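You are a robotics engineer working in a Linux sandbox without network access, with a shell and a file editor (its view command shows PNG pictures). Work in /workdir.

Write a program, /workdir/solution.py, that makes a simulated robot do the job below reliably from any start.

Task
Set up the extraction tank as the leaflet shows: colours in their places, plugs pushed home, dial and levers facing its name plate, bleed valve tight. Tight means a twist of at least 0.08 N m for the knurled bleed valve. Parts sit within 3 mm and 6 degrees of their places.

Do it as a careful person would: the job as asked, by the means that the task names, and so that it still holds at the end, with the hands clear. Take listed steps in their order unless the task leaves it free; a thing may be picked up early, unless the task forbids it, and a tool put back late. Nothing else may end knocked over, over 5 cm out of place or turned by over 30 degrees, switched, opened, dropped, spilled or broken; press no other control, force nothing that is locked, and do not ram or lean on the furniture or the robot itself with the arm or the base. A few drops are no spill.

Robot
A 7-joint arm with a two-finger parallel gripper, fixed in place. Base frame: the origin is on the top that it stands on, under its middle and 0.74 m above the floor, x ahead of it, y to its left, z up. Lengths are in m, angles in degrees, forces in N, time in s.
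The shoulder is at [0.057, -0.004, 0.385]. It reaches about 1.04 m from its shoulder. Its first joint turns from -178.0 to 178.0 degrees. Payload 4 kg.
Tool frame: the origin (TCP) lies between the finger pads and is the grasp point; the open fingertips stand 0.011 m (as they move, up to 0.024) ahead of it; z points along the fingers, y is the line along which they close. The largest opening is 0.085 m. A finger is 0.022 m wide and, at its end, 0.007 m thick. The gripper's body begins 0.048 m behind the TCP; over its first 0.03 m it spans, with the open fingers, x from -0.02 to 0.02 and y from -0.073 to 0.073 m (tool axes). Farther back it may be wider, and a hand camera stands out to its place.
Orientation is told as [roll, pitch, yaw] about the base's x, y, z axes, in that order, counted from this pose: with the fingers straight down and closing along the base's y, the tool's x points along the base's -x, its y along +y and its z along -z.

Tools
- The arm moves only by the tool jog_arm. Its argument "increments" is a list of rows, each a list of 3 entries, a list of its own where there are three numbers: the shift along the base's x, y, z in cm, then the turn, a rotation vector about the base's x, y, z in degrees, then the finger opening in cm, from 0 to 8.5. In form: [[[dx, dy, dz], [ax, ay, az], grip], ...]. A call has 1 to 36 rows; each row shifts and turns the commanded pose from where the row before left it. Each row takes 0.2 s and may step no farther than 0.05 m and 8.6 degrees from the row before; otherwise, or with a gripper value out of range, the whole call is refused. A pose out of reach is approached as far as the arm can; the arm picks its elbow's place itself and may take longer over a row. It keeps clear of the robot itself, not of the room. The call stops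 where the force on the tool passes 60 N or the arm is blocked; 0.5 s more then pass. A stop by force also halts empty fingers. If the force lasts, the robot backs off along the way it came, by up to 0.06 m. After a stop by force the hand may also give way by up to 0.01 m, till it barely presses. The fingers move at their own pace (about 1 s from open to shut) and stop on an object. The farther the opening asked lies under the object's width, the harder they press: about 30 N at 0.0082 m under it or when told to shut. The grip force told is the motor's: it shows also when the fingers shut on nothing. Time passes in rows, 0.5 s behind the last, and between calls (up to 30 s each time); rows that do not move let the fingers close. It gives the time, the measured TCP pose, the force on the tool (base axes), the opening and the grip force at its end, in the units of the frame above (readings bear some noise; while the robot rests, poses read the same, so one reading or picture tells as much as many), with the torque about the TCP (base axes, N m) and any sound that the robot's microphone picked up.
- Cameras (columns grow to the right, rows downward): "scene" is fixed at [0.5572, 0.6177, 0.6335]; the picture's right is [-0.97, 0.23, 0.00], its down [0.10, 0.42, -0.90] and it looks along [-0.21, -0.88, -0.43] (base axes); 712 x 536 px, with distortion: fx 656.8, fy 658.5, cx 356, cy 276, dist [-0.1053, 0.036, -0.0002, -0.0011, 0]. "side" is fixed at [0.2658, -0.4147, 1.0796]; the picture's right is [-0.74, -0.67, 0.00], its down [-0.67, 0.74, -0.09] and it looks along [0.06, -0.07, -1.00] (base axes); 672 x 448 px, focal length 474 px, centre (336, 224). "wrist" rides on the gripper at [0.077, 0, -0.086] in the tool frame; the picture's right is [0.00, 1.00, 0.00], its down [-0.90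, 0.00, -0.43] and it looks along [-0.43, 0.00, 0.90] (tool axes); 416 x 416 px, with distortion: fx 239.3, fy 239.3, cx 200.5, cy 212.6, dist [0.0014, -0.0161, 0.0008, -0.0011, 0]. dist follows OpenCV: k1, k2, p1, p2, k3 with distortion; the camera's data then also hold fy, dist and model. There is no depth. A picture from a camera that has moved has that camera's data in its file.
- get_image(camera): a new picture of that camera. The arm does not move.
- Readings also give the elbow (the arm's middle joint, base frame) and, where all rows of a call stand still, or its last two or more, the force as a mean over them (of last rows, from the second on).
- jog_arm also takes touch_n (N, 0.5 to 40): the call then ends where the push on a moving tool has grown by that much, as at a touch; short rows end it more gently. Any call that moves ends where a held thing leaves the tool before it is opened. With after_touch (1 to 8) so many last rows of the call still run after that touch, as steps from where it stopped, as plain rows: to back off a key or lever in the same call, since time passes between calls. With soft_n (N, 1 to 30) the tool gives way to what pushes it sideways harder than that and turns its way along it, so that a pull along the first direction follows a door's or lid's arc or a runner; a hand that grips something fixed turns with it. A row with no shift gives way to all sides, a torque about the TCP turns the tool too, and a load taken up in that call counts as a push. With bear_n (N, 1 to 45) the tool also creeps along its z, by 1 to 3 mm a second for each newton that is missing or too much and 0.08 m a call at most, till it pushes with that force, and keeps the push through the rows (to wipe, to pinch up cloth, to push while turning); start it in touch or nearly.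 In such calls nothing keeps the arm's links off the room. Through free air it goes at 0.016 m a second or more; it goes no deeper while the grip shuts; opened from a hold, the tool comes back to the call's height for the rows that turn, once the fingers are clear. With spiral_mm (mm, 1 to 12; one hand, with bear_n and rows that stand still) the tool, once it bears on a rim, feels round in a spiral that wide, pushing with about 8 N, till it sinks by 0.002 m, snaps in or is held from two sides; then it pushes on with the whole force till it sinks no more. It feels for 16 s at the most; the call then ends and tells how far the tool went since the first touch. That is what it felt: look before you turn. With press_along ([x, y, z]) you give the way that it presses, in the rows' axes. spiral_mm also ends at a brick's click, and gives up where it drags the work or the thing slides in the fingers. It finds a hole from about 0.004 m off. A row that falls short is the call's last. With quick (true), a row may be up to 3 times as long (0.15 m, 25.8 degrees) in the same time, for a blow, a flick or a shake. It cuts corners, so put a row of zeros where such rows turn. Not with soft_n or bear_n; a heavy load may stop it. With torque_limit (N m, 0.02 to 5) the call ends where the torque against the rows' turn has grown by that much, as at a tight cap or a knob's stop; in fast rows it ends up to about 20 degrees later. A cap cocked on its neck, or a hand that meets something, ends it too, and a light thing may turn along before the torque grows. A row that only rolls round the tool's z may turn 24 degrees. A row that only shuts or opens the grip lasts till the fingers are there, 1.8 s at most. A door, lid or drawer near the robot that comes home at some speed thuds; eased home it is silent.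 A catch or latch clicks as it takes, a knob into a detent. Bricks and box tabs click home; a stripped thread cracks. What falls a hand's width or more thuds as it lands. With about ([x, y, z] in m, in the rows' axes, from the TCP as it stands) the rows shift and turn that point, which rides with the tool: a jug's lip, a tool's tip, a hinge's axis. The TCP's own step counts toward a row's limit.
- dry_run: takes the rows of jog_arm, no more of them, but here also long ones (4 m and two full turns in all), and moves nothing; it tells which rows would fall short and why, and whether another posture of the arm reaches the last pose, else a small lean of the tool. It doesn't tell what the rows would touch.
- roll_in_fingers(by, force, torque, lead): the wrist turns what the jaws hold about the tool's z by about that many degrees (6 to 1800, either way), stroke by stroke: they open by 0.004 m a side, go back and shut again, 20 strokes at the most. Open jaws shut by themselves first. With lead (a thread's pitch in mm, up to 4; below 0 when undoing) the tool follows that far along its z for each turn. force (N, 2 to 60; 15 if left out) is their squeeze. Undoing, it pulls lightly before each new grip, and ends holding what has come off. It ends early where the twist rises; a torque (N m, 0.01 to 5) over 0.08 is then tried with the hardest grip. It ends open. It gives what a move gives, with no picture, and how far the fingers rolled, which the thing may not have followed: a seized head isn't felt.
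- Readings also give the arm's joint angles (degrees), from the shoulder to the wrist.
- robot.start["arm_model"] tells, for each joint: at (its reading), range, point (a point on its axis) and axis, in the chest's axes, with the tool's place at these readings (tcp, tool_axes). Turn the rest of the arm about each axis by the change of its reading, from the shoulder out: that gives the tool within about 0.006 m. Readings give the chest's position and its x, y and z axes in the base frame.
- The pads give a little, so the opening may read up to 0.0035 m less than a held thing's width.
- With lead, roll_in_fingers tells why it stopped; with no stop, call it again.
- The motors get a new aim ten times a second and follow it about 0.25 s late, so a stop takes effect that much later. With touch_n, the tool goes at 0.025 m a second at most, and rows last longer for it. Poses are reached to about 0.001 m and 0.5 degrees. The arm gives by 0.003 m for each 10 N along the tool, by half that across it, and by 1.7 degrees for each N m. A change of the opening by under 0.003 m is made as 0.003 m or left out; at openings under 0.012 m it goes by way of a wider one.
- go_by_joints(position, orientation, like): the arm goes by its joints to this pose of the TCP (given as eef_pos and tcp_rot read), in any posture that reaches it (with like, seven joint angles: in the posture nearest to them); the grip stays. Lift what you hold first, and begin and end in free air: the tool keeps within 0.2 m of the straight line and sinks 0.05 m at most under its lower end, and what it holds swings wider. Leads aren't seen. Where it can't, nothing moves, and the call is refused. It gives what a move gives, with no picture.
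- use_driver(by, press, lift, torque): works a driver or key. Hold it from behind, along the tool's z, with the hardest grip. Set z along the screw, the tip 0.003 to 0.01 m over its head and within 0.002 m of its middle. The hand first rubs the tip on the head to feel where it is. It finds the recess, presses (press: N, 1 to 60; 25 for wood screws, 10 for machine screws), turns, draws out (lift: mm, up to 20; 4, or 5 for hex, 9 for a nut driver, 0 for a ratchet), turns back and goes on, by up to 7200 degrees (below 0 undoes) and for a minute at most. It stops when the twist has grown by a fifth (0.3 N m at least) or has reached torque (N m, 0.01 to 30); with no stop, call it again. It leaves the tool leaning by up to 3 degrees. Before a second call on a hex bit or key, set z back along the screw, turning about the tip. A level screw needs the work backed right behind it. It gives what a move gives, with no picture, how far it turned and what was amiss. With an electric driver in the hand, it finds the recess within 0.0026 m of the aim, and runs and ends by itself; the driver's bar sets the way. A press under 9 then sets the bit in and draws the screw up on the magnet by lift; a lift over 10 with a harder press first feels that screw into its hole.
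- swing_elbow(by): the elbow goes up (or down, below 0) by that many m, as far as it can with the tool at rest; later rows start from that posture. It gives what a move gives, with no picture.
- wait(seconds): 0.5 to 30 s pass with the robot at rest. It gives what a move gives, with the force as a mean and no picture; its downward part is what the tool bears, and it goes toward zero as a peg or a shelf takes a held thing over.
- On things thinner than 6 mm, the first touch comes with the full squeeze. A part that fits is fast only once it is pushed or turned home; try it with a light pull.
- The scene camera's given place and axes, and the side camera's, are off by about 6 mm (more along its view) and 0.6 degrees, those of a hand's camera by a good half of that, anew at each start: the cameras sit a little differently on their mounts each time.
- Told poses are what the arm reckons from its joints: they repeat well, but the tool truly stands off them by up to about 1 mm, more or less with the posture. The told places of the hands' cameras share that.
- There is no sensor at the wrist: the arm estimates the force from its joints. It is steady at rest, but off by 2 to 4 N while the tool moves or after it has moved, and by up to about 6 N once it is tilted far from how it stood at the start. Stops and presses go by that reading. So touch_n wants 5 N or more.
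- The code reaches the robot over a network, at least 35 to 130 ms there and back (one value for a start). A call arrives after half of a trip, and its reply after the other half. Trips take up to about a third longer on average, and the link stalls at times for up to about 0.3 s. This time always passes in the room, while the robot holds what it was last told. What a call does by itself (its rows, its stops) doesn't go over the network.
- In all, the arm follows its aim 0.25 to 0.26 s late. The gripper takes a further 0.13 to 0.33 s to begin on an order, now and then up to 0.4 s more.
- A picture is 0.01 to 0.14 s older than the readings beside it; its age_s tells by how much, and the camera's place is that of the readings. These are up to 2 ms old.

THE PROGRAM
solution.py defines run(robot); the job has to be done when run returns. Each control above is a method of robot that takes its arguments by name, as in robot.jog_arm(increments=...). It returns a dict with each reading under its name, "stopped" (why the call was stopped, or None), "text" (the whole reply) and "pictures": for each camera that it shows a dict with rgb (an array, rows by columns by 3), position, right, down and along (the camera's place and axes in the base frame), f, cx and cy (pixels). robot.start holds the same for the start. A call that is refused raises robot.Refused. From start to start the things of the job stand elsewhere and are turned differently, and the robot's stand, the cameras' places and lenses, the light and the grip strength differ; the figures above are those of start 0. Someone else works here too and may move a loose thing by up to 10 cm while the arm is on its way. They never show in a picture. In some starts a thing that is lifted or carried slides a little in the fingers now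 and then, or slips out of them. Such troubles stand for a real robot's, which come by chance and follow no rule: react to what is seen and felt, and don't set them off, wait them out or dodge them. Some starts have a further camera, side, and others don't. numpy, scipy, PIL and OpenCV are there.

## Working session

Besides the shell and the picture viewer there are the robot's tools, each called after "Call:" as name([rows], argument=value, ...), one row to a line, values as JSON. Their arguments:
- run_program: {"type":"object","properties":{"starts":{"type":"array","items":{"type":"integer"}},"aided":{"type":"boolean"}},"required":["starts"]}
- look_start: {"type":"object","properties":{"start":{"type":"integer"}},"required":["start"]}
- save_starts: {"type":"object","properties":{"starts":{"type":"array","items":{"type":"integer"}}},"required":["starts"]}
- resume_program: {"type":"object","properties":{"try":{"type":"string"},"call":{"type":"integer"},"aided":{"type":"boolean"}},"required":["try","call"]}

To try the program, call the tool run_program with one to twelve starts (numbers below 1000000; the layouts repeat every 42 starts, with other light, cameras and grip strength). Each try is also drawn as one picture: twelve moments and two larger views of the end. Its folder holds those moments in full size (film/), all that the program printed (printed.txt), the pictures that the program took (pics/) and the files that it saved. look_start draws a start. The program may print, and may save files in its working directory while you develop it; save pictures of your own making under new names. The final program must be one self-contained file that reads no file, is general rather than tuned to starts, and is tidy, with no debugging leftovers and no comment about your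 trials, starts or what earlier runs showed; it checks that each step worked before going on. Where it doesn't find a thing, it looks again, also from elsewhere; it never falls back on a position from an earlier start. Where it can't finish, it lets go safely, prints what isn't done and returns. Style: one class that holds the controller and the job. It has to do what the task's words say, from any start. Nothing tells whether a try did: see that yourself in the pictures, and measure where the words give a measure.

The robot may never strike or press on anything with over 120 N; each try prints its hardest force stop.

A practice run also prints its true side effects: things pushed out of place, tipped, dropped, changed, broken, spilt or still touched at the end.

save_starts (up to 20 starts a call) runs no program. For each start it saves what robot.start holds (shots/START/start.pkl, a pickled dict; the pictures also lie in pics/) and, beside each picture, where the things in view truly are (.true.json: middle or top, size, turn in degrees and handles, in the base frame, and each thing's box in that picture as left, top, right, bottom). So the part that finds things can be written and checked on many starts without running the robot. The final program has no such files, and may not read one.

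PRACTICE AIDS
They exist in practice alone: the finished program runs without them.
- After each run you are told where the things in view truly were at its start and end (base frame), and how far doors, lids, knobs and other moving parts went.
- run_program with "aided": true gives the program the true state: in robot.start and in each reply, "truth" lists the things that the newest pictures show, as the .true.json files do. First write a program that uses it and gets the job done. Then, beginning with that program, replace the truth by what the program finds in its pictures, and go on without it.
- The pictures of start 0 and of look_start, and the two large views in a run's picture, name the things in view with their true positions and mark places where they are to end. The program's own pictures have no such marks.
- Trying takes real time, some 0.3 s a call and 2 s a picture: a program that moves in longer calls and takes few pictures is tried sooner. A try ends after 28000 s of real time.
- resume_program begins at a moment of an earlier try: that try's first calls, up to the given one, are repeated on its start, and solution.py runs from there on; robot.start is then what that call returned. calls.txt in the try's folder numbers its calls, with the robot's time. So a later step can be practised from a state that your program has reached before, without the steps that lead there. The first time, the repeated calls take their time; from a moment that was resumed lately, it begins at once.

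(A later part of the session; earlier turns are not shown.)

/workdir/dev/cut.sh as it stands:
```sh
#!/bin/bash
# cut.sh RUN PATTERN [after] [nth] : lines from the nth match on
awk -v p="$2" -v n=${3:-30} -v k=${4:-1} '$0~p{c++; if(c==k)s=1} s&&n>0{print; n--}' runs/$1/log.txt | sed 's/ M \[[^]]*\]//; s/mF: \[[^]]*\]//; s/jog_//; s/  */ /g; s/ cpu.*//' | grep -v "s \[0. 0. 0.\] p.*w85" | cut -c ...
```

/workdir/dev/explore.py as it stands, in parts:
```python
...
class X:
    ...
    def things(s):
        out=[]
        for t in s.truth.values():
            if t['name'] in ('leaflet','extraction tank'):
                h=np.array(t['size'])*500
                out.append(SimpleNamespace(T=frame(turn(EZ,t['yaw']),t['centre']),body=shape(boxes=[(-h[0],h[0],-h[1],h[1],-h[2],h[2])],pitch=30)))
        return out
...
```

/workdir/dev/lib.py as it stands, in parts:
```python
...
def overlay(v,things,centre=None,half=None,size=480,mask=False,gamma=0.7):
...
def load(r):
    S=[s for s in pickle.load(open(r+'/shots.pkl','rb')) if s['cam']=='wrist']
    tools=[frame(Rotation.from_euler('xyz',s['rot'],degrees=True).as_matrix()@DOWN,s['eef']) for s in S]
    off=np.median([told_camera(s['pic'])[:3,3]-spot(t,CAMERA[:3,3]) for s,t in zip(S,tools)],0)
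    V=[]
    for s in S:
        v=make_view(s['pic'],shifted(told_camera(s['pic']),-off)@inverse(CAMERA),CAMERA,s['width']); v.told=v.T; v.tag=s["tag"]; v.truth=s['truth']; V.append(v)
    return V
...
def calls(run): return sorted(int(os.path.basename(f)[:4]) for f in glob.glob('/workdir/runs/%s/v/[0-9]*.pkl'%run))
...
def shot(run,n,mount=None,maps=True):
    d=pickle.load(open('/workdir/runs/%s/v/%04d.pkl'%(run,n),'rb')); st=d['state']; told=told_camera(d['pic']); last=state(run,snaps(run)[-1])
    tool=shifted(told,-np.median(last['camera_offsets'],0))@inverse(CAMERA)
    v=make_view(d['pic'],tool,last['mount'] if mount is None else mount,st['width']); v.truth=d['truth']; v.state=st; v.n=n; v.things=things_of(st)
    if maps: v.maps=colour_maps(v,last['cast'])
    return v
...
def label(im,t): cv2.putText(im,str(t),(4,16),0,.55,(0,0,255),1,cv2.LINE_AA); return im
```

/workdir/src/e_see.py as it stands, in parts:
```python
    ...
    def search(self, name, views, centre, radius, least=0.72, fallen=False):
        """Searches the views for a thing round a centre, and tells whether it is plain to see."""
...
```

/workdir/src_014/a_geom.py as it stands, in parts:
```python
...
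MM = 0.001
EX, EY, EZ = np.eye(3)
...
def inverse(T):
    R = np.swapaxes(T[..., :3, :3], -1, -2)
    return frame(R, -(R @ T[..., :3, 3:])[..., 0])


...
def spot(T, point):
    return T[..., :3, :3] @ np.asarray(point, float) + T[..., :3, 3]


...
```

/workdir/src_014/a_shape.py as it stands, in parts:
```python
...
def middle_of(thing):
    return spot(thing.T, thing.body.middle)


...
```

View /workdir/viz/a.png

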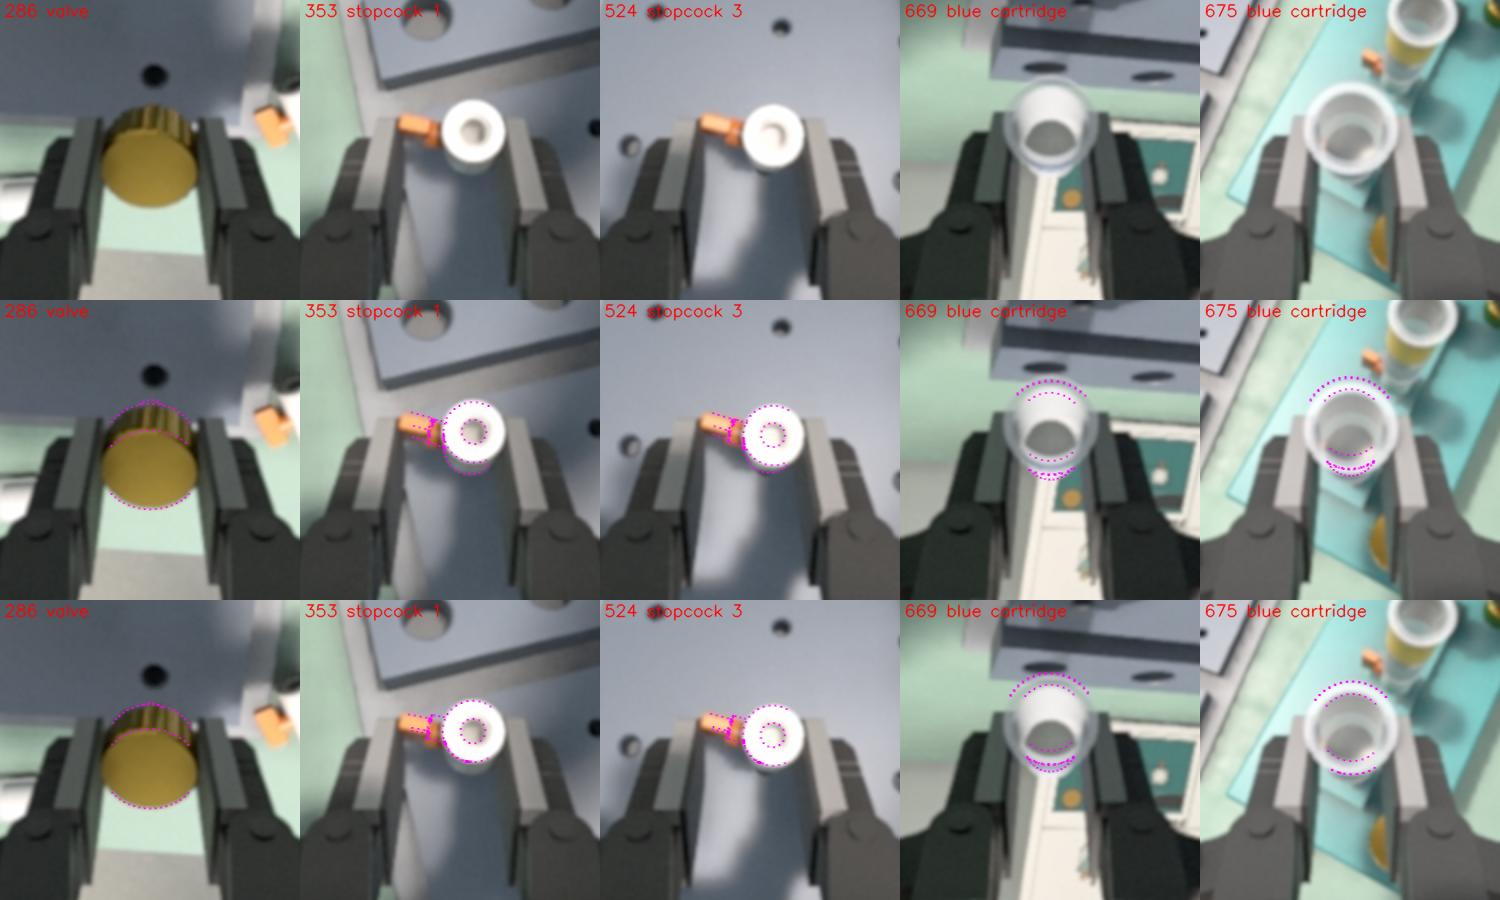

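```bash
cd /workdir && cat > dev/t23.py <<'E'
exec(open('/workdir/dev/lib2.py').read())
TRUE={'board':'cartridge board','tank':'extraction tank','lid':'teal tank lid','rack':'white tube rack','gauge':'vacuum gauge','valve':'knurled bleed valve'}
def key(n):
    w=n.split(); return TRUE.get(n) or ('white stopcock' if w[0]=='stopcock' else w[0]+(' collection tube' if w[-1]=='tube' else ' sorbent cartridge'))
np.set_printoptions(precision=1)
for r in sorted(glob.glob('runs/01[1-46-9]*')+glob.glob('runs/0[2-9]*')):
    run=os.path.basename(r)
    if sys.argv[1:] and run[:3] not in sys.argv[1:]: continue
    last=None; pairs=0
    for n in calls(run):
        d=pickle.load(open('runs/%s/v/%04d.pkl'%(run,n),'rb')); st=d['state']; h=st['held']
        if not h or not d['truth']: last=None; continue
        T=st['things'][h][0]; c=[q for q in d['truth'] if q['name']==key(h)]
        if not c: continue
        q=min(c,key=lambda q:np.linalg.norm(T[:3,3]-q['centre'])); p=spot(inverse(st['tool']),q['centre'])/MM
        if last is not None:
            pairs+=1
            if np.linalg.norm(p-last[0])>2: print(run,last[1],n,h,'slid',p-last[0],'world',st['tool'][:3,:3]@(p-last[0]),'down before',-last[2][2,:3],'now',-st['tool'][2,:3],'tilt',last[3],q['tilt'])
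        last=p,n,st['tool'],q['tilt']
E
OMP_NUM_THREADS=1 python dev/t23.py; dev/cut.sh 016_start0 "choose stopcock 2" 60 1 150 | grep -v "confirm.*True\|^SNAP"
```

```text
012_start2 211 216 red tube slid [-0.2 -2.  -0.2] world [-0.9 -1.8 -0.1] down before [0.2 0.  1. ] now [-1.  -0.   0.3] tilt 90 2
012_start27 66 69 rack slid [ -52.2 -138.9   71.9] world [  64.1 -132.8  -73.7] down before [ 0. -0.  1.] now [-0.  0.  1.] tilt 0 0
013_start27 42 46 rack slid [ 3.  -0.5  5.3] world [-0.1 -0.5 -6.1] down before [0.5 0.  0.9] now [0.5 0.  0.9] tilt 0 1
013_start27 150 153 blue tube slid [-12.2   0.5  -7.2] world [-9.7  7.4  7.2] down before [-0. -0.  1.] now [-0. -0.  1.] tilt 0 59
013_start27 256 258 gauge slid [-1.  -0.1  1.9] world [-1.2  0.1 -1.8] down before [-0. -0.  1.] now [0.1 0.  1. ] tilt 0 8
013_start27 260 262 gauge slid [-2.   0.3  3.2] world [-1.9 -0.5 -3.2] down before [-0.5  0.1  0.8] now [-0. -0.  1.] tilt 31 2
013_start27 604 609 yellow cartridge slid [-7.1 -0.2 -0.4] world [0.2 3.8 5.9] down before [ 0.7 -0.   0.7] now [0.8 0.1 0.6] tilt 2 20
013_start27 642 644 yellow cartridge slid [-0.3  1.4  1.4] world [-0.6 -1.  -1.7] down before [-0.5 -0.4  0.7] now [0.1 0.2 1. ] tilt 106 70
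014_start0 204 207 lid slid [-0.6  0.6  5. ] world [ 0.5  1.2 -4.9] down before [-0.4 -0.2  0.9] now [-0.1  0.4  0.9] tilt 14 26
014_start13 42 47 rack slid [-2.3  0.2  2.4] world [-0.2 -0.4 -3.3] down before [-0.8  0.   0.6] now [-0.8  0.   0.6] tilt 0 7
014_start13 245 249 lid slid [ 0.8 -0.6  6.6] world [ 0.  -1.  -6.6] down before [ 0. -0.  1.] now [-0. -0.  1.] tilt 0 1
014_start2 214 217 lid slid [ 1.7 -1.2 -0.1] world [-1.9  0.8 -0.4] down before [-0.3 -0.5  0.8] now [-0.  -0.4  0.9] tilt 30 29
014_start2 217 220 lid slid [1.1 1.1 1.3] world [-1.2  1.5 -0.7] down before [-0.  -0.4  0.9] now [-0.  -0.4  0.9] tilt 29 29
014_start24 330 334 lid slid [-1.  -0.1  3.6] world [-0.9  0.2 -3.6] down before [-0.5  0.1  0.8] now [-0.4 -0.2  0.9] tilt 14 13
014_start24 334 337 lid slid [0.3 1.3 2.3] world [-0.7  0.1 -2.6] down before [-0.4 -0.2  0.9] now [0.1 0.3 1. ] tilt 13 32
014_start24 350 353 lid slid [ 1.2 -1.7 -0.1] world [-1.8 -0.9 -0.6] down before [ 0.1 -0.2  1. ] now [-0.  -0.4  0.9] tilt 31 30
014_start24 369 371 lid slid [2.  0.2 2. ] world [-1.  -1.3 -2.3] down before [0.1 0.3 1. ] now [0.2 0.  1. ] tilt 32 31
014_start27 192 195 lid slid [ 1.7 -1.1 -1.2] world [0.9 1.2 1.8] down before [-0.4 -0.   0.9] now [-0.4 -0.   0.9] tilt 0 0
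014_start27 209 211 lid slid [-0.2  0.8  4. ] world [-1.1 -0.8 -3.8] down before [ 0.1 -0.2  1. ] now [-0.1 -0.1  1. ] tilt 37 25
014_start27 224 228 lid slid [-1.8  0.9  3.5] world [-0.   0.1 -4. ] down before [-0.   0.4  0.9] now [-0.4  0.2  0.9] tilt 39 18
014_start27 230 232 lid slid [-0.7  1.7 -2.1] world [-1.4 -1.8  1.6] down before [-0.4 -0.2  0.9] now [-0.4  0.   0.9] tilt 18 9
014_start27 235 240 lid slid [-1.8 -0.5 -0.9] world [ 0.5 -2.  -0.2] down before [-0.5  0.   0.8] now [-0.5  0.   0.8] tilt 2 2
014_start27 264 269 lid slid [-3.2 -0.3  1.6] world [-0.3 -1.8 -3.1] down before [-0.5  0.   0.8] now [-0.5 -0.   0.8] tilt 2 7
014_start27 275 278 lid slid [-0.4  2.  -0.1] world [-2.   0.4  0.2] down before [-0.1  0.1  1. ] now [ 0.2 -0.   1. ] tilt 35 51
014_start34 237 239 lid slid [0.9 1.8 0. ] world [-2.1  0.1  0.3] down before [0.2 0.3 1. ] now [-0.1 -0.1  1. ] tilt 28 13
014_start34 241 243 lid slid [-1.6  0.3  1.3] world [-1.5 -0.5 -1.3] down before [0.2 0.3 1. ] now [-0.1 -0.1  1. ] tilt 28 13
014_start34 245 248 lid slid [ 1.9 -1.1 -0.8] world [-2.2  0.8  0.2] down before [ 0.2 -0.2  1. ] now [-0.  -0.4  0.9] tilt 28 29
014_start5 314 317 lid slid [-1.3  1.4  0.9] world [ 1.1 -1.8 -0.3] down before [-0.  -0.4  0.9] now [-0.3 -0.5  0.8] tilt 25 34
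016_start0 165 168 lid slid [-2.  -0.9  2.7] world [ 1.1 -0.7 -3.3] down before [-0.3  0.   0.9] now [-0.3 -0.   0.9] tilt 0 0
016_start0 197 200 gauge slid [ 0.3 -1.3  4.1] world [-0.  -1.3 -4.1] down before [0.1 0.  1. ] now [ 0. -0.  1.] tilt 1 4
016_start0 289 292 stopcock 1 slid [ 1.9 -1.2  0.4] world [ 1.9 -1.2 -0.4] down before [0. 0. 1.] now [ 0. -0.  1.] tilt 0 1
016_start22 675 681 blue cartridge slid [-0.2  0.4 -2. ] world [-0.2 -1.4  1.5] down before [-0.7  0.   0.7] now [-0.6 -0.   0.8] tilt 1 11
 choose stopcock 2 -> ground cost 38.0 w26.4 pick16 place16 cam- tip [-2. -5.8 21.6]
 315 732s [0. 0. 0.] p [ 316.8 -160.3 79.3] F [-2.2 -1.3 -1.4] w34.4 g0 
 316 733s [ -0.4 -0.1 -35.1] p [ 316. -160.5 44.1] F [-1.9 -1.4 1.1] w34.4 g0 
 317 735s [ 0. 0. -15.] touch=10 p [ 316.2 -160.5 29.5] F [-1.7 -1.5 1.8] w34.4 g0 
 318 736s [0. 0. 0.] p [ 316. -161. 32.] F [-2.4 -1.9 7.8] w15.7 g7 
 319 738s [0. 0. 0.] p [ 316. -160.9 32.4] F [-1.9 -1.5 1. ] w33.3 g0 
 320 739s [ 0. 0. 10.] p [ 316.4 -160.8 39.3] F [-1.7 -0.8 0.3] w33.3 g0 
 321 740s [ 0. 0. 40.] p [ 316.2 -160. 79.7] F [-1.4 -1.3 0.6] w33.3 g0 
 322 742s [0. 0. 0.] p [ 316.3 -160.2 79.2] F [-2.1 0. 1. ] w84.8 g0 
 take False
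 search 326 stopcock 2 2 True 1.17 err [-0.3 0.2 2.6] tilt 90/90 yaw 72.2/72.0
 touch_up board [ 0.2 -0.8] sup 0.32 err [-0.5 -0.7 -0.1] tilt 0/0 yaw 90.3/90.0
 choose stopcock 2 flat -> ground cost 33.1 w26.0 pick15 place15 cam- tip [-5.5 -7.5 9.6]
 329 763s [0. 0. 0.] p [ 309.8 -160.2 76. ] F [-0.7 -1.3 -0.2] w33.9 g0 
 330 764s [ 0.2 0. -36. ] p [ 310.5 -160.5 39.4] F [-1.2 -0.5 -1. ] w33.9 g0 
 331 766s [ 0. 0. -15.] touch=10 p [ 310.2 -159.9 25.4] F [-1.6 -0.3 1.9] w33.9 g0 
 332 767s [0. 0. 0.] p [ 310.3 -160. 26.1] F [-1.7 -0.4 3.1] w25.9 g25 
 take True
 333 768s [ 0. 0. 12.] p [ 309.9 -160.2 37.2] F [-2.1 0.5 -0.3] w25.9 g24 
 334 769s [ 0. 0. 23.] p [ 310.1 -160.4 60.3] F [-0.6 -0.2 -0.4] w25.9 g24 
 load 335 0.50 slid [0.3 0.1 0.2] [-0. -0.1 0. ] err [-1.2 0.7 2.1] tilt 89/90 yaw 73.6/71.0
 336 770s [ 0. 0. 18.] p [ 310.7 -160.2 78.4] F [-2.7 0.6 0.2] w25.9 g24 
 338 773s [ 0. 0. -6.] p [377.8 -79.8 44.7] F [-1.2 -1. -0.3] w25.9 g24 
 load 339 0.55 slid [0.2 0.1 0.1] [ 0. -0. -0.] err [-0.3 -0.3 1.5] tilt 90/90 yaw 92.4/90.0
 goal [377.9 -79.7 24.5]
 340 774s [-0.1 0.1 -3.9] p [377.8 -79.7 40.8] F [-1.2 -1.3 0.3] w25.9 g24 
 341 776s [ 0. 0. -18.] touch=8 p [378. -79.6 25.8] F [-2.3 -2.4 -0.5] w25.9 g24 stop 9: TOUCH
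 342 778s [0. 0. 0.] p [377.9 -79.5 25.8] F [-2.2 -2.1 -1.2] w33.3 g0 
 343 778s [ 0. 0. 10.] p [378. -79.8 36. ] F [ 1.1 -2.1 1.3] w33.3 g0 
 344 780s [ 0. 0. 40.] p [377.7 -80. 76.1] F [-1.2 -1.3 -0.3] w33.3 g0 
 put True
 choose stopcock 2 flat -> lid cost 28.9 w26.0 pick45 place46 cam+ tip [ 0.2 -5.8 21.9]
 353 796s [0. 0. 0.] p [400.9 -79.3 74.4] F [-2. -0.4 -2. ] w34.4 g0 
 354 798s [ -0. 0.1 -35.9] p [401.3 -79.3 39.2] F [-1.3 -1.1 -0.8] w34.4 g0 
 355 799s [ 0. 0. -15.] touch=10 p [401. -79.4 24.5] F [-1.5 -0.3 -1.7] w34.4 g0 
 356 801s [0. 0. 0.] p [401.9 -79.5 24.8] F [-2. -1.1 -0.6] w25.9 g27 
 take True
 357 802s [ 0. 0. 12.] p [401.2 -79.1 35.9] F [-2. -0.7 -3.9] w25.9 g27 
 358 803s [ 0. 0. 23.] p [400.8 -78.9 59.4] F [-3.9 -0.6 -2. ] w25.9 g27 
 load 359 0.57 slid [0.3 0.1 0.2] [ 0. -0.2 0. ] err [-0.6 0.3 1.8] tilt 91/90 yaw 88.8/91.0
 360 806s [ 0. 0. 142.4] p [400.8 -79.1 201.2] F [-2.1 -1.6 -3.8] w25.9 g27 
 touch_up lid [ 0.1 -0.5] sup 0.72 err [-0.1 0.1 0. ] tilt 0/0 yaw -169.1/-169.0
 364 816s [ 0. 0. -6.] p [ 292.4 -464.2 154.2] F [ 1.5 -0.1 -2. ] w25.9 g27 
 load 365 0.65 slid [ 0.2 -0. 0.1] [ 0. -0.1 -0. ] err [-0.1 0.6 0.8] tilt 0/1 yaw -169.1/-168.0
 touch_up lid [0.1 0.1] sup 0.75 err [0. 0.2 0. ] tilt 0/0 yaw -169.1/-169.0
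 goal [ 292.9 -463.8 124.9]
 366 818s [-0.1 0. -4.1] p [ 292.4 -463.6 150. ] F [ 1.4 -0.3 -1.7] w25.9 g27 
 367 821s [ 0. 0. -27.] touch=8 p [ 292.3 -464.1 132.8] F [1.9 1.9 0.5] w25.9 g27 stop 12: TOUCH
```

```bash
cd /workdir && dev/cut.sh 016_start0 " 367 821s" 30 1 190 | grep -v "^SNAP"; dev/cut.sh 016_start0 "choose gauge" 50 1 170 | grep "load\|touch=\|bear\|sits"; dev/cut.sh 016_start0 "choose stopcock 1" 100 1 170 | grep "choose\|load\|touch=[38]\|bear\|sits"
```

```text
 367 821s [ 0. 0. -27.] touch=8 p [ 292.3 -464.1 132.8] F [1.9 1.9 0.5] w25.9 g27 stop 12: TOUCH
 368 828s [0 0 0] bear_=26 spira=3 p [ 293.8 -455.9 126.8] F [ 1.9 0.7 -0.2] w13.1 g0 went: [0.0017, 0.0081, -0.0054] stop 4: the held thing left the tool
 369 829s [0. 0. 0.] p [ 294.3 -456.2 125.9] F [ 1.4 -0.1 -0.2] w33.3 g0 
 370 830s [ 0. 0. 10.] p [ 294.2 -456.2 136.1] F [ 1.2 -1.1 0.6] w33.3 g0 
 371 831s [ 0. 0. 40.] p [ 294.1 -456.3 176. ] F [-0.1 0.5 -1.3] w33.3 g0 
 HUNT stopcock 2
 search 378 stopcock 2 3 True 1.12 err [-0.4 -0.1 1.6] tilt 88/90 yaw 137.5/132.0
 touch_up tank [0.2 0.6] sup 0.66 err [-0. 0.8 0. ] tilt 0/0 yaw -169.1/-169.0
 confirm 384 stopcock 2 2 True 1.15 err [-0.6 0.2 0.8] tilt 90/90 yaw 132.4/132.0
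 touch_up tank [-0.2 0.8] sup 0.30 err [-0.2 1.6 0. ] tilt 0/0 yaw -169.3/-169.0
 touch_up lid [0.1 0. ] sup 0.74 err [0.2 0.7 0. ] tilt 0/0 yaw -169.3/-169.0
 sits_at stopcock 2 False 1.15 err [-0.6 0.2 0.8] tilt 90/90 yaw 132.4/132.0 yaw off -58.3
 choose none
 choose none
Traceback (most recent call last):
 File "solution.py", line 2028, in guarded
 try: f()
 ~^^
 File "solution.py", line 1941, in work
 self.assemble()
 ~~~~~~~~~~~~~^^
 File "solution.py", line 1930, in assemble
 self.install(name, site)
 ~~~~~~~~~~~~^^^^^^^^^^^^
 File "solution.py", line 1908, in install
 raise Stuck(f"the {name} isn't in its place")
<run_path>.Stuck: the stopcock 2 isn't in its place

 193 374s [ -0. -0.7 -15. ] touch=10 p [ 339.8 -308.3 77.6] F [-1.2 -1.6 0.2] w27.2 g0 
 load 197 0.51 slid [ 0.1 0.1 -0.1] [ 0.1 -0. 0.1] err [-0.9 -0.7 0.4] tilt 4/1 yaw 90.2/90.0
 load 203 0.70 slid [0.8 0.1 2.2] [ 0.3 -1.9 -0.7] err [0.7 0.7 1.8] tilt 2/4 yaw -168.2/-169.0
 205 398s [ 0. 0. -28.5] touch=8 p [ 382.5 -480.4 167.5] F [-1. 0.2 1.7] w20.0 g26 stop 11: TOUCH
 206 403s [0 0 0] bear_=26 spira=3 p [ 383.5 -479.6 157.1] F [-0.8 -0.5 0.5] w20.0 g26 went: [0.0009, 0.0009, -0.0103] heard: snap stop 4: SANK
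 sits_at gauge True 0.98 err [-0. 0.3 -0. ] tilt 0/0 yaw -168.8/-169.0 yaw off -0.0
 225 464s [ -0.5 0.5 -15. ] touch=10 p [ 338.6 -230.2 50.2] F [0.2 0.5 0.8] w33.3 g0 
 load 229 0.69 slid [-2.9 0.1 3.8] [ 0.1 -3. 0.1] err [ 2.3 1.2 -2. ] tilt 4/0 yaw 92.3/90.0
 choose stopcock 1 flat -> board cost 31.7 w26.0 pick30 place60 cam- tip [-2.3 -6.6 20.2]
 load 262 0.58 slid [0.2 0. 0.2] [-0. -0. 0.] err [-0.6 0.4 1.9] tilt 90/90 yaw -50.5/-49.0
 load 268 0.64 slid [-0.1 0.1 0. ] [ 0. 0. -0.] err [0.6 0.1 0.9] tilt 0/0 yaw 10.0/9.0
 270 640s [ 0. 0. -25.] touch=8 p [ 298. -266.7 46. ] F [-1.3 -0.8 -2.3] w25.9 g25 
 choose stopcock 1 -> lid cost 7.5 w14.9 pick1 place0 cam+ tip [ 0. 0. 14.5]
 load 289 0.57 slid [0.1 0.1 0.1] [ 0. -0.1 -0. ] err [-1. -0.1 0.6] tilt 1/0 yaw 9.4/9.0
 load 295 0.56 slid [0.1 0. 0.1] [ 0. -0.1 -0. ] err [-0.8 0.2 1.1] tilt 0/1 yaw -168.7/-169.0
 297 685s [ 0. 0. -27.] touch=8 p [ 354.4 -450.2 133.1] F [-1.3 0.3 1.5] w14.4 g22 stop 13: TOUCH
 298 690s [0 0 0] bear_=26 spira=3 p [ 355. -451.4 122.4] F [-1. -0.1 -2.7] w14.4 g22 went: [0.0005, -0.0012, -0.0103] heard: snap stop 4: SANK
 sits_at stopcock 1 True 1.06 err [0.1 0.4 0.7] tilt 0/0 yaw -169.9/-169.0 yaw off -0.7
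 choose stopcock 2 -> ground cost 38.0 w26.4 pick16 place16 cam- tip [-2. -5.8 21.6]
 choose stopcock 2 flat -> ground cost 33.1 w26.0 pick15 place15 cam- tip [-5.5 -7.5 9.6]
 load 335 0.50 slid [0.3 0.1 0.2] [-0. -0.1 0. ] err [-1.2 0.7 2.1] tilt 89/90 yaw 73.6/71.0
 load 339 0.55 slid [0.2 0.1 0.1] [ 0. -0. -0.] err [-0.3 -0.3 1.5] tilt 90/90 yaw 92.4/90.0
 341 776s [ 0. 0. -18.] touch=8 p [378. -79.6 25.8] F [-2.3 -2.4 -0.5] w25.9 g24 stop 9: TOUCH
```

```bash
cd /workdir && python - <<'E'
exec(open('/workdir/dev/lib2.py').read())
run='016_start0'; C=calls(run); print(C[-6:])
ims=[]
for n in [365]+C[-4:-1]:
    v=shot(run,n,maps=False); ims.append(label(overlay(v,[],middle_of(v.things['lid'])+0.02*EZ,130,400),n))
cv2.imwrite('viz/a.png',np.hstack(ims))
E
```

```text
[365, 374, 376, 378, 381, 384]
```

View /workdir/viz/a.png

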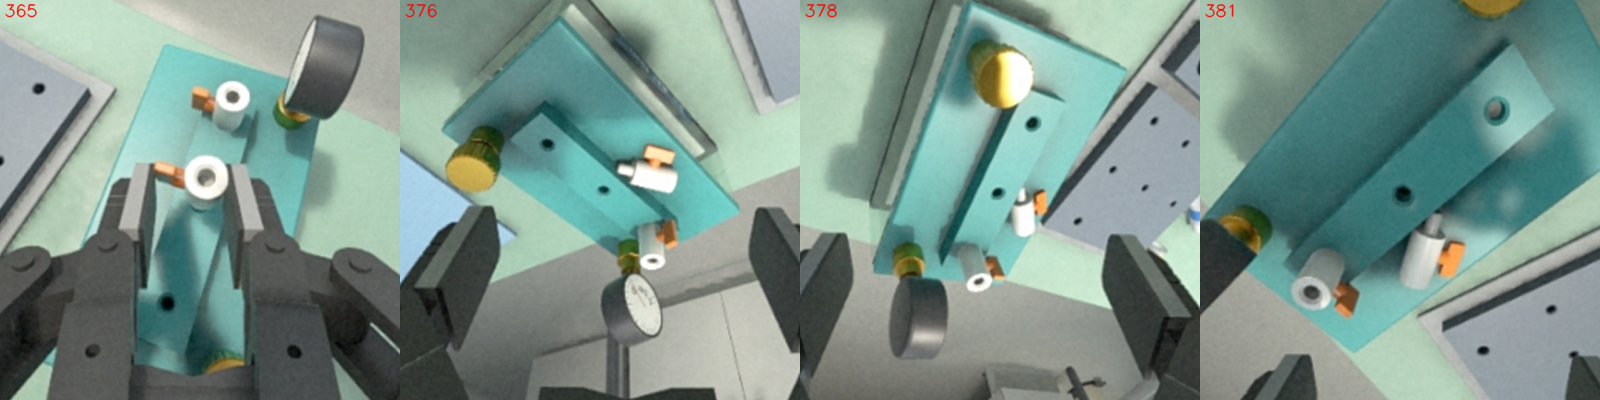

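```bash
cd /workdir && cat > dev/ins.py <<'E'
import re,sys,glob,os
import numpy as np
np.set_printoptions(precision=1,suppress=True)
def arr(s): return np.array(s.replace('-',' -').split(),float)
for r in sorted(sum([glob.glob('/workdir/runs/%s*'%a) for a in sys.argv[2:]],[])):
    L=open(r+'/log.txt').read().split('\n'); cur=None; out=None
    for l in L:
        m=re.match(r' choose (.*?) +(flat)? *-> (\w+) cost \S+ w(\S+) pick\d+ place(\d+)',l)
        if m: cur=m
        m=re.match(r'  goal \[(.*)\]',l)
        if m and cur and re.search(sys.argv[1],cur[1]+'>'+cur[3]): goal=arr(m[1]); out='%s %s>%s w%s t%s:'%(os.path.basename(r).replace('start',''),cur[1][-9:],cur[3],cur[4],cur[5]); continue
        if out:
            m=re.match(r' +\d+ \d+s (\w+) (\[.*?\])? *(.*?) *p \[(.*?)\] F \[(.*?)\].*? w([\d.]+) g\d+(.*)',l)
            if m and m[3] and 'by=' not in m[3]: out+=' | %s %s F%.0f%s'%(m[3][:8],arr(m[4])-goal,arr(m[5])[2],' SNAP'*('snap' in m[7]))
            if re.match(r' put| HUNT|SNAP.*end',l): print(out,l[:10]); out=None
E
python dev/ins.py ">lid" 012 013 016
```

```text
012_27 gauge>lid w19.8 t2: | {'touch_ [ 0.   0.3 13.4] F1 | {'bear_n [  0.4  -0.4 -27.4] F-0 SNAP | {'bear_n [  7.2   0.6 -32.7] F27  HUNT gaug
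012_27 topcock 2>lid w14.9 t3: | {'touch_ [0.1 0.2 6.9] F0 | {'bear_n [-0.5  0.2 -1.9] F1 SNAP | {'bear_n [ 4.5  2.5 -6.4] F30 | {'touch_ [-342.4  139.9  -98. ] F-0 | {'touch_ [-137.5  200.7  -99.3] F-0 | {'touch_ [-133.9  207.4 -101.6] F0 | {'touch_ [-132.1  208.  -101.5] F0 | {'bear_n [-129.4  205.7 -101.7] F6 | {'touch_ [-128.6  205.9 -101.9] F-0 | {'touch_ [-131.4  208.7 -101.3] F6 | {'bear_n [-128.8  206.6 -101.5] F6 | {'touch_ [-128.8  207.  -102.5] F1 | {'touch_ [-131.2  208.4 -102.6] F5 | {'bear_n [-128.7  206.2 -102.8] F7 | {'touch_ [-129.2  207.2 -102.2] F1 | {'touch_ [-132.7  208.4 -101.5] F5  HUNT red 
012_27 cartridge>lid w18.6 t29: | {'touch_ [-0.3  0.3  8. ] F2 | {'bear_n [ 0.6 -1.6  0.5] F1 SNAP | {'bear_n [ 3.1  0.5 -1.4] F29 SNAP 828 e
013_27 gauge>lid w19.8 t0: | touch=8 [0.8 0.1 3.2] F6 | bear_=32 [ 1.7 -1.9  3.1] F5  put False
013_27 gauge>lid w19.8 t1: | touch=8 [-0.2  0.2 13.8] F-0 | bear_=32 [1.9 0.2 2.4] F0 SNAP  put True
013_27 valve>lid w25.4 t0: | touch=8 [0.2 0.2 8.9] F-0  put True
013_27 topcock 1>lid w14.9 t15: | touch=8 [0.9 0.1 6.2] F1 | bear_=32 [ 0.8 -2.1 -9.1] F0 SNAP  put True
013_27 topcock 2>lid w14.9 t0: | touch=8 [-0.1 -0.2  8.2] F2 | bear_=32 [-0.1 -0.1 -5.6] F2 SNAP  put True
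013_27 topcock 3>lid w14.9 t0: | touch=8 [0.1 0.2 8.2] F3 | bear_=32 [-0.9 -0.4 -4.4] F3 SNAP  put True
013_27 cartridge>lid w18.6 t73: | touch=8 [0.1 0.5 4.7] F3 | bear_=32 [-1.   2.9 -5.2] F4 SNAP  put True
013_27 cartridge>lid w18.6 t43: | touch=8 [-0.3  0.4 -1.9] F0 | bear_=32 [ -4.5  11.3 -59.8] F0  put False
016_0 gauge>lid w19.8 t0: | touch=8 [ 0.1 -0.2 12.4] F2 | bear_=26 [1.1 0.6 2. ] F0 SNAP  put True
016_0 valve>lid w25.4 t0: | touch=8 [-0.2  0.   0.8] F4  put True
016_0 topcock 1>lid w14.9 t0: | touch=8 [ 0.2 -0.1  7.8] F2 | bear_=26 [ 0.8 -1.3 -2.9] F-3 SNAP  put True
016_0 topcock 2>lid w26.0 t46: | touch=8 [-0.6 -0.3  7.9] F0 | bear_=26 [0.9 7.9 1.9] F-0  HUNT stop
016_22 gauge>lid w19.8 t0: | touch=8 [ 0.4 -0.5  1.9] F6 | touch=32 [ 1.  -0.5 -0.8] F25 SNAP  put True
016_22 valve>lid w25.4 t0: | touch=8 [-0.2 -0.1  7.3] F2  put True
016_22 topcock 1>lid w14.9 t0: | touch=8 [ 0.4 -0.3  6.2] F2 | bear_=26 [-4.9  0.4  5.3] F4  put False
016_22 topcock 1>lid w14.9 t0: | touch=8 [-0.3  0.   5.5] F1 | bear_=26 [0.6 1.1 3.6] F12 | touch=32 [ 2.2  0.1 -4. ] F21 SNAP  put True
016_22 topcock 2>lid w26.0 t44: | touch=8 [-0.3 -0.5  5.6] F5 | bear_=26 [-0.9 -1.2 -7.6] F5 SNAP  put True
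016_22 topcock 3>lid w14.9 t0: | touch=8 [ 0.6 -0.8  6.7] F-0 | bear_=26 [ 0.1 -0.4  4.4] F11 | touch=32 [ 1.6 -1.8 -0.5] F28 SNAP  put True
016_22 cartridge>lid w18.6 t43: | touch=8 [ 0.2 -0.7  4.2] F3 | touch=32 [ 0.3 -0.7 -0.9] F18 SNAP  put True
016_22 cartridge>lid w18.6 t43: | touch=8 [0.5 0.  4.6] F3 | bear_=26 [-0.1 -1.3 -0.9] F4 SNAP  put True
016_22 cartridge>lid w18.6 t43: | touch=8 [-0.8 -0.7 -0.8] F2 | touch=32 [ 1.1 -0.5 -3. ] F24  put False
016_22 cartridge>lid w18.6 t35: | touch=8 [-0.2 -0.3 -1.2] F3 | touch=32 [ 0.2 -1.1 -3.1] F26  put False
016_22 cartridge>lid w18.6 t36: | touch=8 [-0.5 -0.2 -1.2] F2 | touch=32 [ 0.2 -1.7 -3.3] F25  put False
016_22 cartridge>lid w18.6 t44: | touch=8 [-0.6 -0.5  6.3] F2 | bear_=26 [-2.  -1.9 -0.4] F3 SNAP  put True
```

```bash
cd /workdir && wc -l src/*.py dev/spy.py && cat dev/mk.sh && cat dev/spy.py && ls runs | tail -30
```

```text
   105 src/a_geom.py
   183 src/a_shape.py
    54 src/b_cam.py
   150 src/b_fit.py
   245 src/b_search.py
   130 src/c_kin.py
   136 src/c_parts.py
   193 src/c_plan.py
   170 src/d_motion.py
   276 src/e_see.py
   299 src/f_job.py
    91 dev/spy.py
  2032 total
#!/bin/bash
cd /workdir; cat src/*.py dev/spy.py $@ > solution.py; python -c "import ast;ast.parse(open('solution.py').read())" && python -m pyflakes solution.py 2>/dev/null | grep -v "imported\|redefinition"; true


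import pickle,time,traceback,os
np.set_printoptions(precision=1,suppress=True,linewidth=200)
import re
def brief(t):
    t=re.sub(r'; the commanded pose (is now the measured one|now lies on the row.s line, as far along as the tool got)','',t)
    for a,b in (('the force on the tool changed by as much as was asked','TOUCH'),('it sank and bears again, or is held from two sides','SANK'),('the tool went since the first touch','went'),('stopped in row','stop'),('mean force','mF')): t=t.replace(a,b)
    return t[:300]
class Spy:
    def __init__(s,r,n=0): s.r=r; s.start=r.start; s.Refused=r.Refused; s.n=n; s.log=open('log.txt','w'); s.last=r.start; s.truth=[]; s.job=None; os.makedirs('v',exist_ok=True)
    def say(s,*a): print(*a,file=s.log,flush=True)
    def __getattr__(s,n):
        def f(**kw):
            try: r=getattr(s.r,n)(**kw)
            except s.Refused as e: s.say('REFUSED',n,e); raise
            s.n+=1
            if r.get('truth'): s.truth=r['truth']
            if 'eef_pos' in r:
                s.last=r
                if n!='go_by_joints' or r['stopped']:
                    o=' '.join('%s=%s'%(k[:5],v) for k,v in kw.items() if k not in('increments','press_along','position','orientation','like'))
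                    d=np.sum([q[0] for q in kw['increments']],0)*10 if 'increments' in kw else ''
                    extra=[l for l in r['text'].split('\n') if not l.startswith(('clock','eef_pos','tcp_rot','wrist_','width','grip_f','joint','elbow','chest','truth'))]
                    s.say('    %d %.0fs'%(s.n,r['clock']),n[:4],d,o or '','p',np.array(r['eef_pos'])*1000,'F',np.array(r['wrist_force']),'M',np.array(r['wrist_torque'])*100,'w%.1f g%.0f'%(r['width']*1000,r['grip_force']),brief(' '.join(extra)))
            if n=='roll_in_fingers': s.say('    ROLL',{k:v for k,v in r.items() if k not in ('pictures','text','truth','joint angles','elbow','chest position','chest axes')})
            if n=='get_image':
                pickle.dump(dict(pic=r['pictures'][kw['camera']],truth=r.get('truth'),state=snapshot(s.job,True)),open('v/%04d.pkl'%s.n,'wb'))
            return r
        return f
def snapshot(j,light=False):
    return dict(things={n:(t.T,t.in_hand,t.merit) for n,t in j.things.items()},mount=j.mount,camera_offsets=list(j.camera_offsets),cast=j.cast,top=None if light else j.top,assembly=[t.name for t in j.assembly],held=j.held and j.held.name,opening=j.opening,aim=j.aim,tool=j.tool,width=j.width,joints=j.joints,arm=j.arm,fast=[n for n,t in j.things.items() if t.fast],extra={})
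def restore(j,d):
    j.things={n:make_thing({**BODIES,'stand':STAND,'wall':WALL,'unseen':UNSEEN}[n],T,n) for n,(T,h,m) in d['things'].items()}
    for n,(T,h,m) in d['things'].items(): j.things[n].in_hand=h; j.things[n].merit=m
    for n in d.get('fast',()): j.things[n].fast=True
    j.assembly=[j.things[n] for n in d['assembly']]; j.held=d['held'] and j.things[d['held']]
    for k in ('mount','camera_offsets','cast','top','opening','aim'): setattr(j,k,d[k])
    for k,v in d['extra'].items(): setattr(j,k,v)
TRUE={'board':'cartridge board','tank':'extraction tank','lid':'teal tank lid','rack':'white tube rack','gauge':'vacuum gauge','valve':'knurled bleed valve'}
def true_error(spy,t):
    w=t.name.split(); key=TRUE.get(t.name) or ('white stopcock' if w[0]=='stopcock' else w[0]+(' collection tube' if w[-1]=='tube' else ' sorbent cartridge'))
    c=[q for q in spy.truth if q['name']==key]
    if not c: return ''
    mid=spot(t.T,(t.body.corners.min(0)+t.body.corners.max(0))/2); q=min(c,key=lambda q:np.linalg.norm(mid-q['centre']))
    return 'err %s tilt %.0f/%s yaw %.1f/%s'%((mid-q['centre'])*1000,between(t.T[:3,2],EZ),q['tilt'],heading(t.T[:3,0]),q['yaw'])
def traced(name,before=None,after=None):
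    f=getattr(TankJob,name)
    def g(j,*a,**k):
        if before: before(j,*a,**k)
        r=f(j,*a,**k)
        if after: after(j,r,*a,**k)
        return r
    setattr(TankJob,name,g)
def snap(j,tag):
    j.robot.say('SNAP',j.robot.n,tag,'cpu %.0f'%time.process_time()); pickle.dump(snapshot(j),open('v/s%04d.pkl'%j.robot.n,'wb'))
def describe(j,m,t,*a):
    if m is None: return j.robot.say(' choose none')
    t=m.thing; a=t.T@m.grip; b=goals_of(m.site)[m.goal]@m.grip
    j.robot.say(' choose',t.name,'flat'*m.hold.flat,'->',m.site.base.name if m.site.base else 'ground','cost %.1f w%.1f pick%.0f place%.0f cam%s'%(m.cost,m.hold.width/MM,between(a[:3,2],-EZ),between(b[:3,2],-EZ),'+' if b[2,0]>0 else '-'),'tip',spot(m.grip,[0,0,finger_reach(m.hold.width)])/MM)
traced('search',after=lambda j,r,n,v,*a,**k:j.robot.say('  search',j.robot.n,n,len(v),r,'%.2f'%j.things[n].merit if r else '',true_error(j.robot,j.things[n]) if r else ''))
traced('confirm',after=lambda j,r,t,v:j.robot.say('  confirm',j.robot.n,t.name,len(v),r,'%.2f'%t.merit,true_error(j.robot,t)))
traced('calibrate_on_board',after=lambda j,r,v:j.robot.say('  mount',(inverse(CAMERA)@j.mount)[:3,3]/MM,rotvec((inverse(CAMERA)@j.mount)[:3,:3]).round(2).tolist(),len(r),true_error(j.robot,j.things['board'])))
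traced('look_at',after=lambda j,r,*a,**k:r or j.robot.say('  LOOK FAILED',a[:2]))
traced('travel',after=lambda j,r,*a,**k:r or j.robot.say('  TRAVEL FAILED'))
traced('look_closely',before=lambda j,t:snap(j,'locate '+t.name))
traced('hunt',before=lambda j,n:j.robot.say(' HUNT',n))
traced('choose',after=describe)
traced('grasp',after=lambda j,r,*a:j.robot.say(' take',r))
traced('shove',before=lambda j,t:snap(j,'shove'),after=lambda j,r,*a:j.robot.say(' shove',r))
traced('sits_at',after=lambda j,r,t,s:j.robot.say(' sits_at',t.name,r,'%.2f'%t.merit,true_error(j.robot,t),'yaw off %.1f'%wrap(heading(t.T[:3,0])-heading(goals_of(s)[0,:3,0]))))
traced('lower',before=lambda j,m:(snap(j,'lower'),j.robot.say('  goal',j.tool_for(m)[:3,3]/MM),pickle.dump((m.grip,m.hold,m.goal,m.site.frames,m.site.depth,m.site.push,m.site.screwed,m.site.base and m.site.base.name),open('v/m%04d.pkl'%j.robot.n,'wb'))))
traced('put',after=lambda j,r,*a:j.robot.say(' put',r))
def b5(j,t,v): j._t=t.T
traced('touch_up',before=b5,after=lambda j,r,t,v:j.robot.say('  touch_up',t.name,(t.T-j._t)[:2,3]/MM,'sup %.2f'%support(t,v,j.besides(t)),true_error(j.robot,t)))
def b4(j): j._h=j.held.in_hand
traced('check_load',before=b4,after=lambda j,r:j.robot.say('  load',j.robot.n,'%.2f'%j.held.merit,'slid',(spot(j.held.in_hand,j.held.body.middle)-spot(j._h,j.held.body.middle))/MM,rotvec(j.held.in_hand[:3,:3]@j._h[:3,:3].T),true_error(j.robot,j.held)))
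def resumed(robot,run,call):
    spy=Spy(robot,call); arm=pickle.load(open('/workdir/runs/%s/v/s%04d.pkl'%(run,call),'rb'))
    robot.start.setdefault('arm_model',None)
    j=TankJob.__new__(TankJob); j.robot=spy; spy.job=j; j.arm=arm['arm']; j.chance=np.random.default_rng(0); restore(j,arm); j.dead_ends=[]; j.set_aside=[]; j.close_views=[]; j.tool,j.width,j.joints=arm['tool'],arm['width'],arm['joints']
    m=None; p='/workdir/runs/%s/v/m%04d.pkl'%(run,call)
    if os.path.exists(p):
        g,w,goal,fr,depth,push,screwed,base=pickle.load(open(p,'rb')); j.held.hold=w; m=SimpleNamespace(grip=g,hold=w,goal=goal,site=make_site(base and j.things[base],fr,depth,0,push,screwed))
    return j,m
def guarded(j,f):
    try: f()
    except Exception: j.robot.say(traceback.format_exc()); print(traceback.format_exc().strip().split('\n')[-1][-100:])
    snap(j,'end')
def run(robot):
    spy=Spy(robot); j=spy.job=TankJob(spy); guarded(j,j.work)
010_start16
010_start2
010_start23
010_start24
010_start29
010_start30
010_start33
010_start7
010_start9
011_start0
011_start21
012_start2
012_start27
013_start2
013_start27
014_start0
014_start1
014_start13
014_start17
014_start2
014_start21
014_start24
014_start27
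014_start34
014_start5
014_start7
014_start9
015_start34
016_start0
016_start22
```

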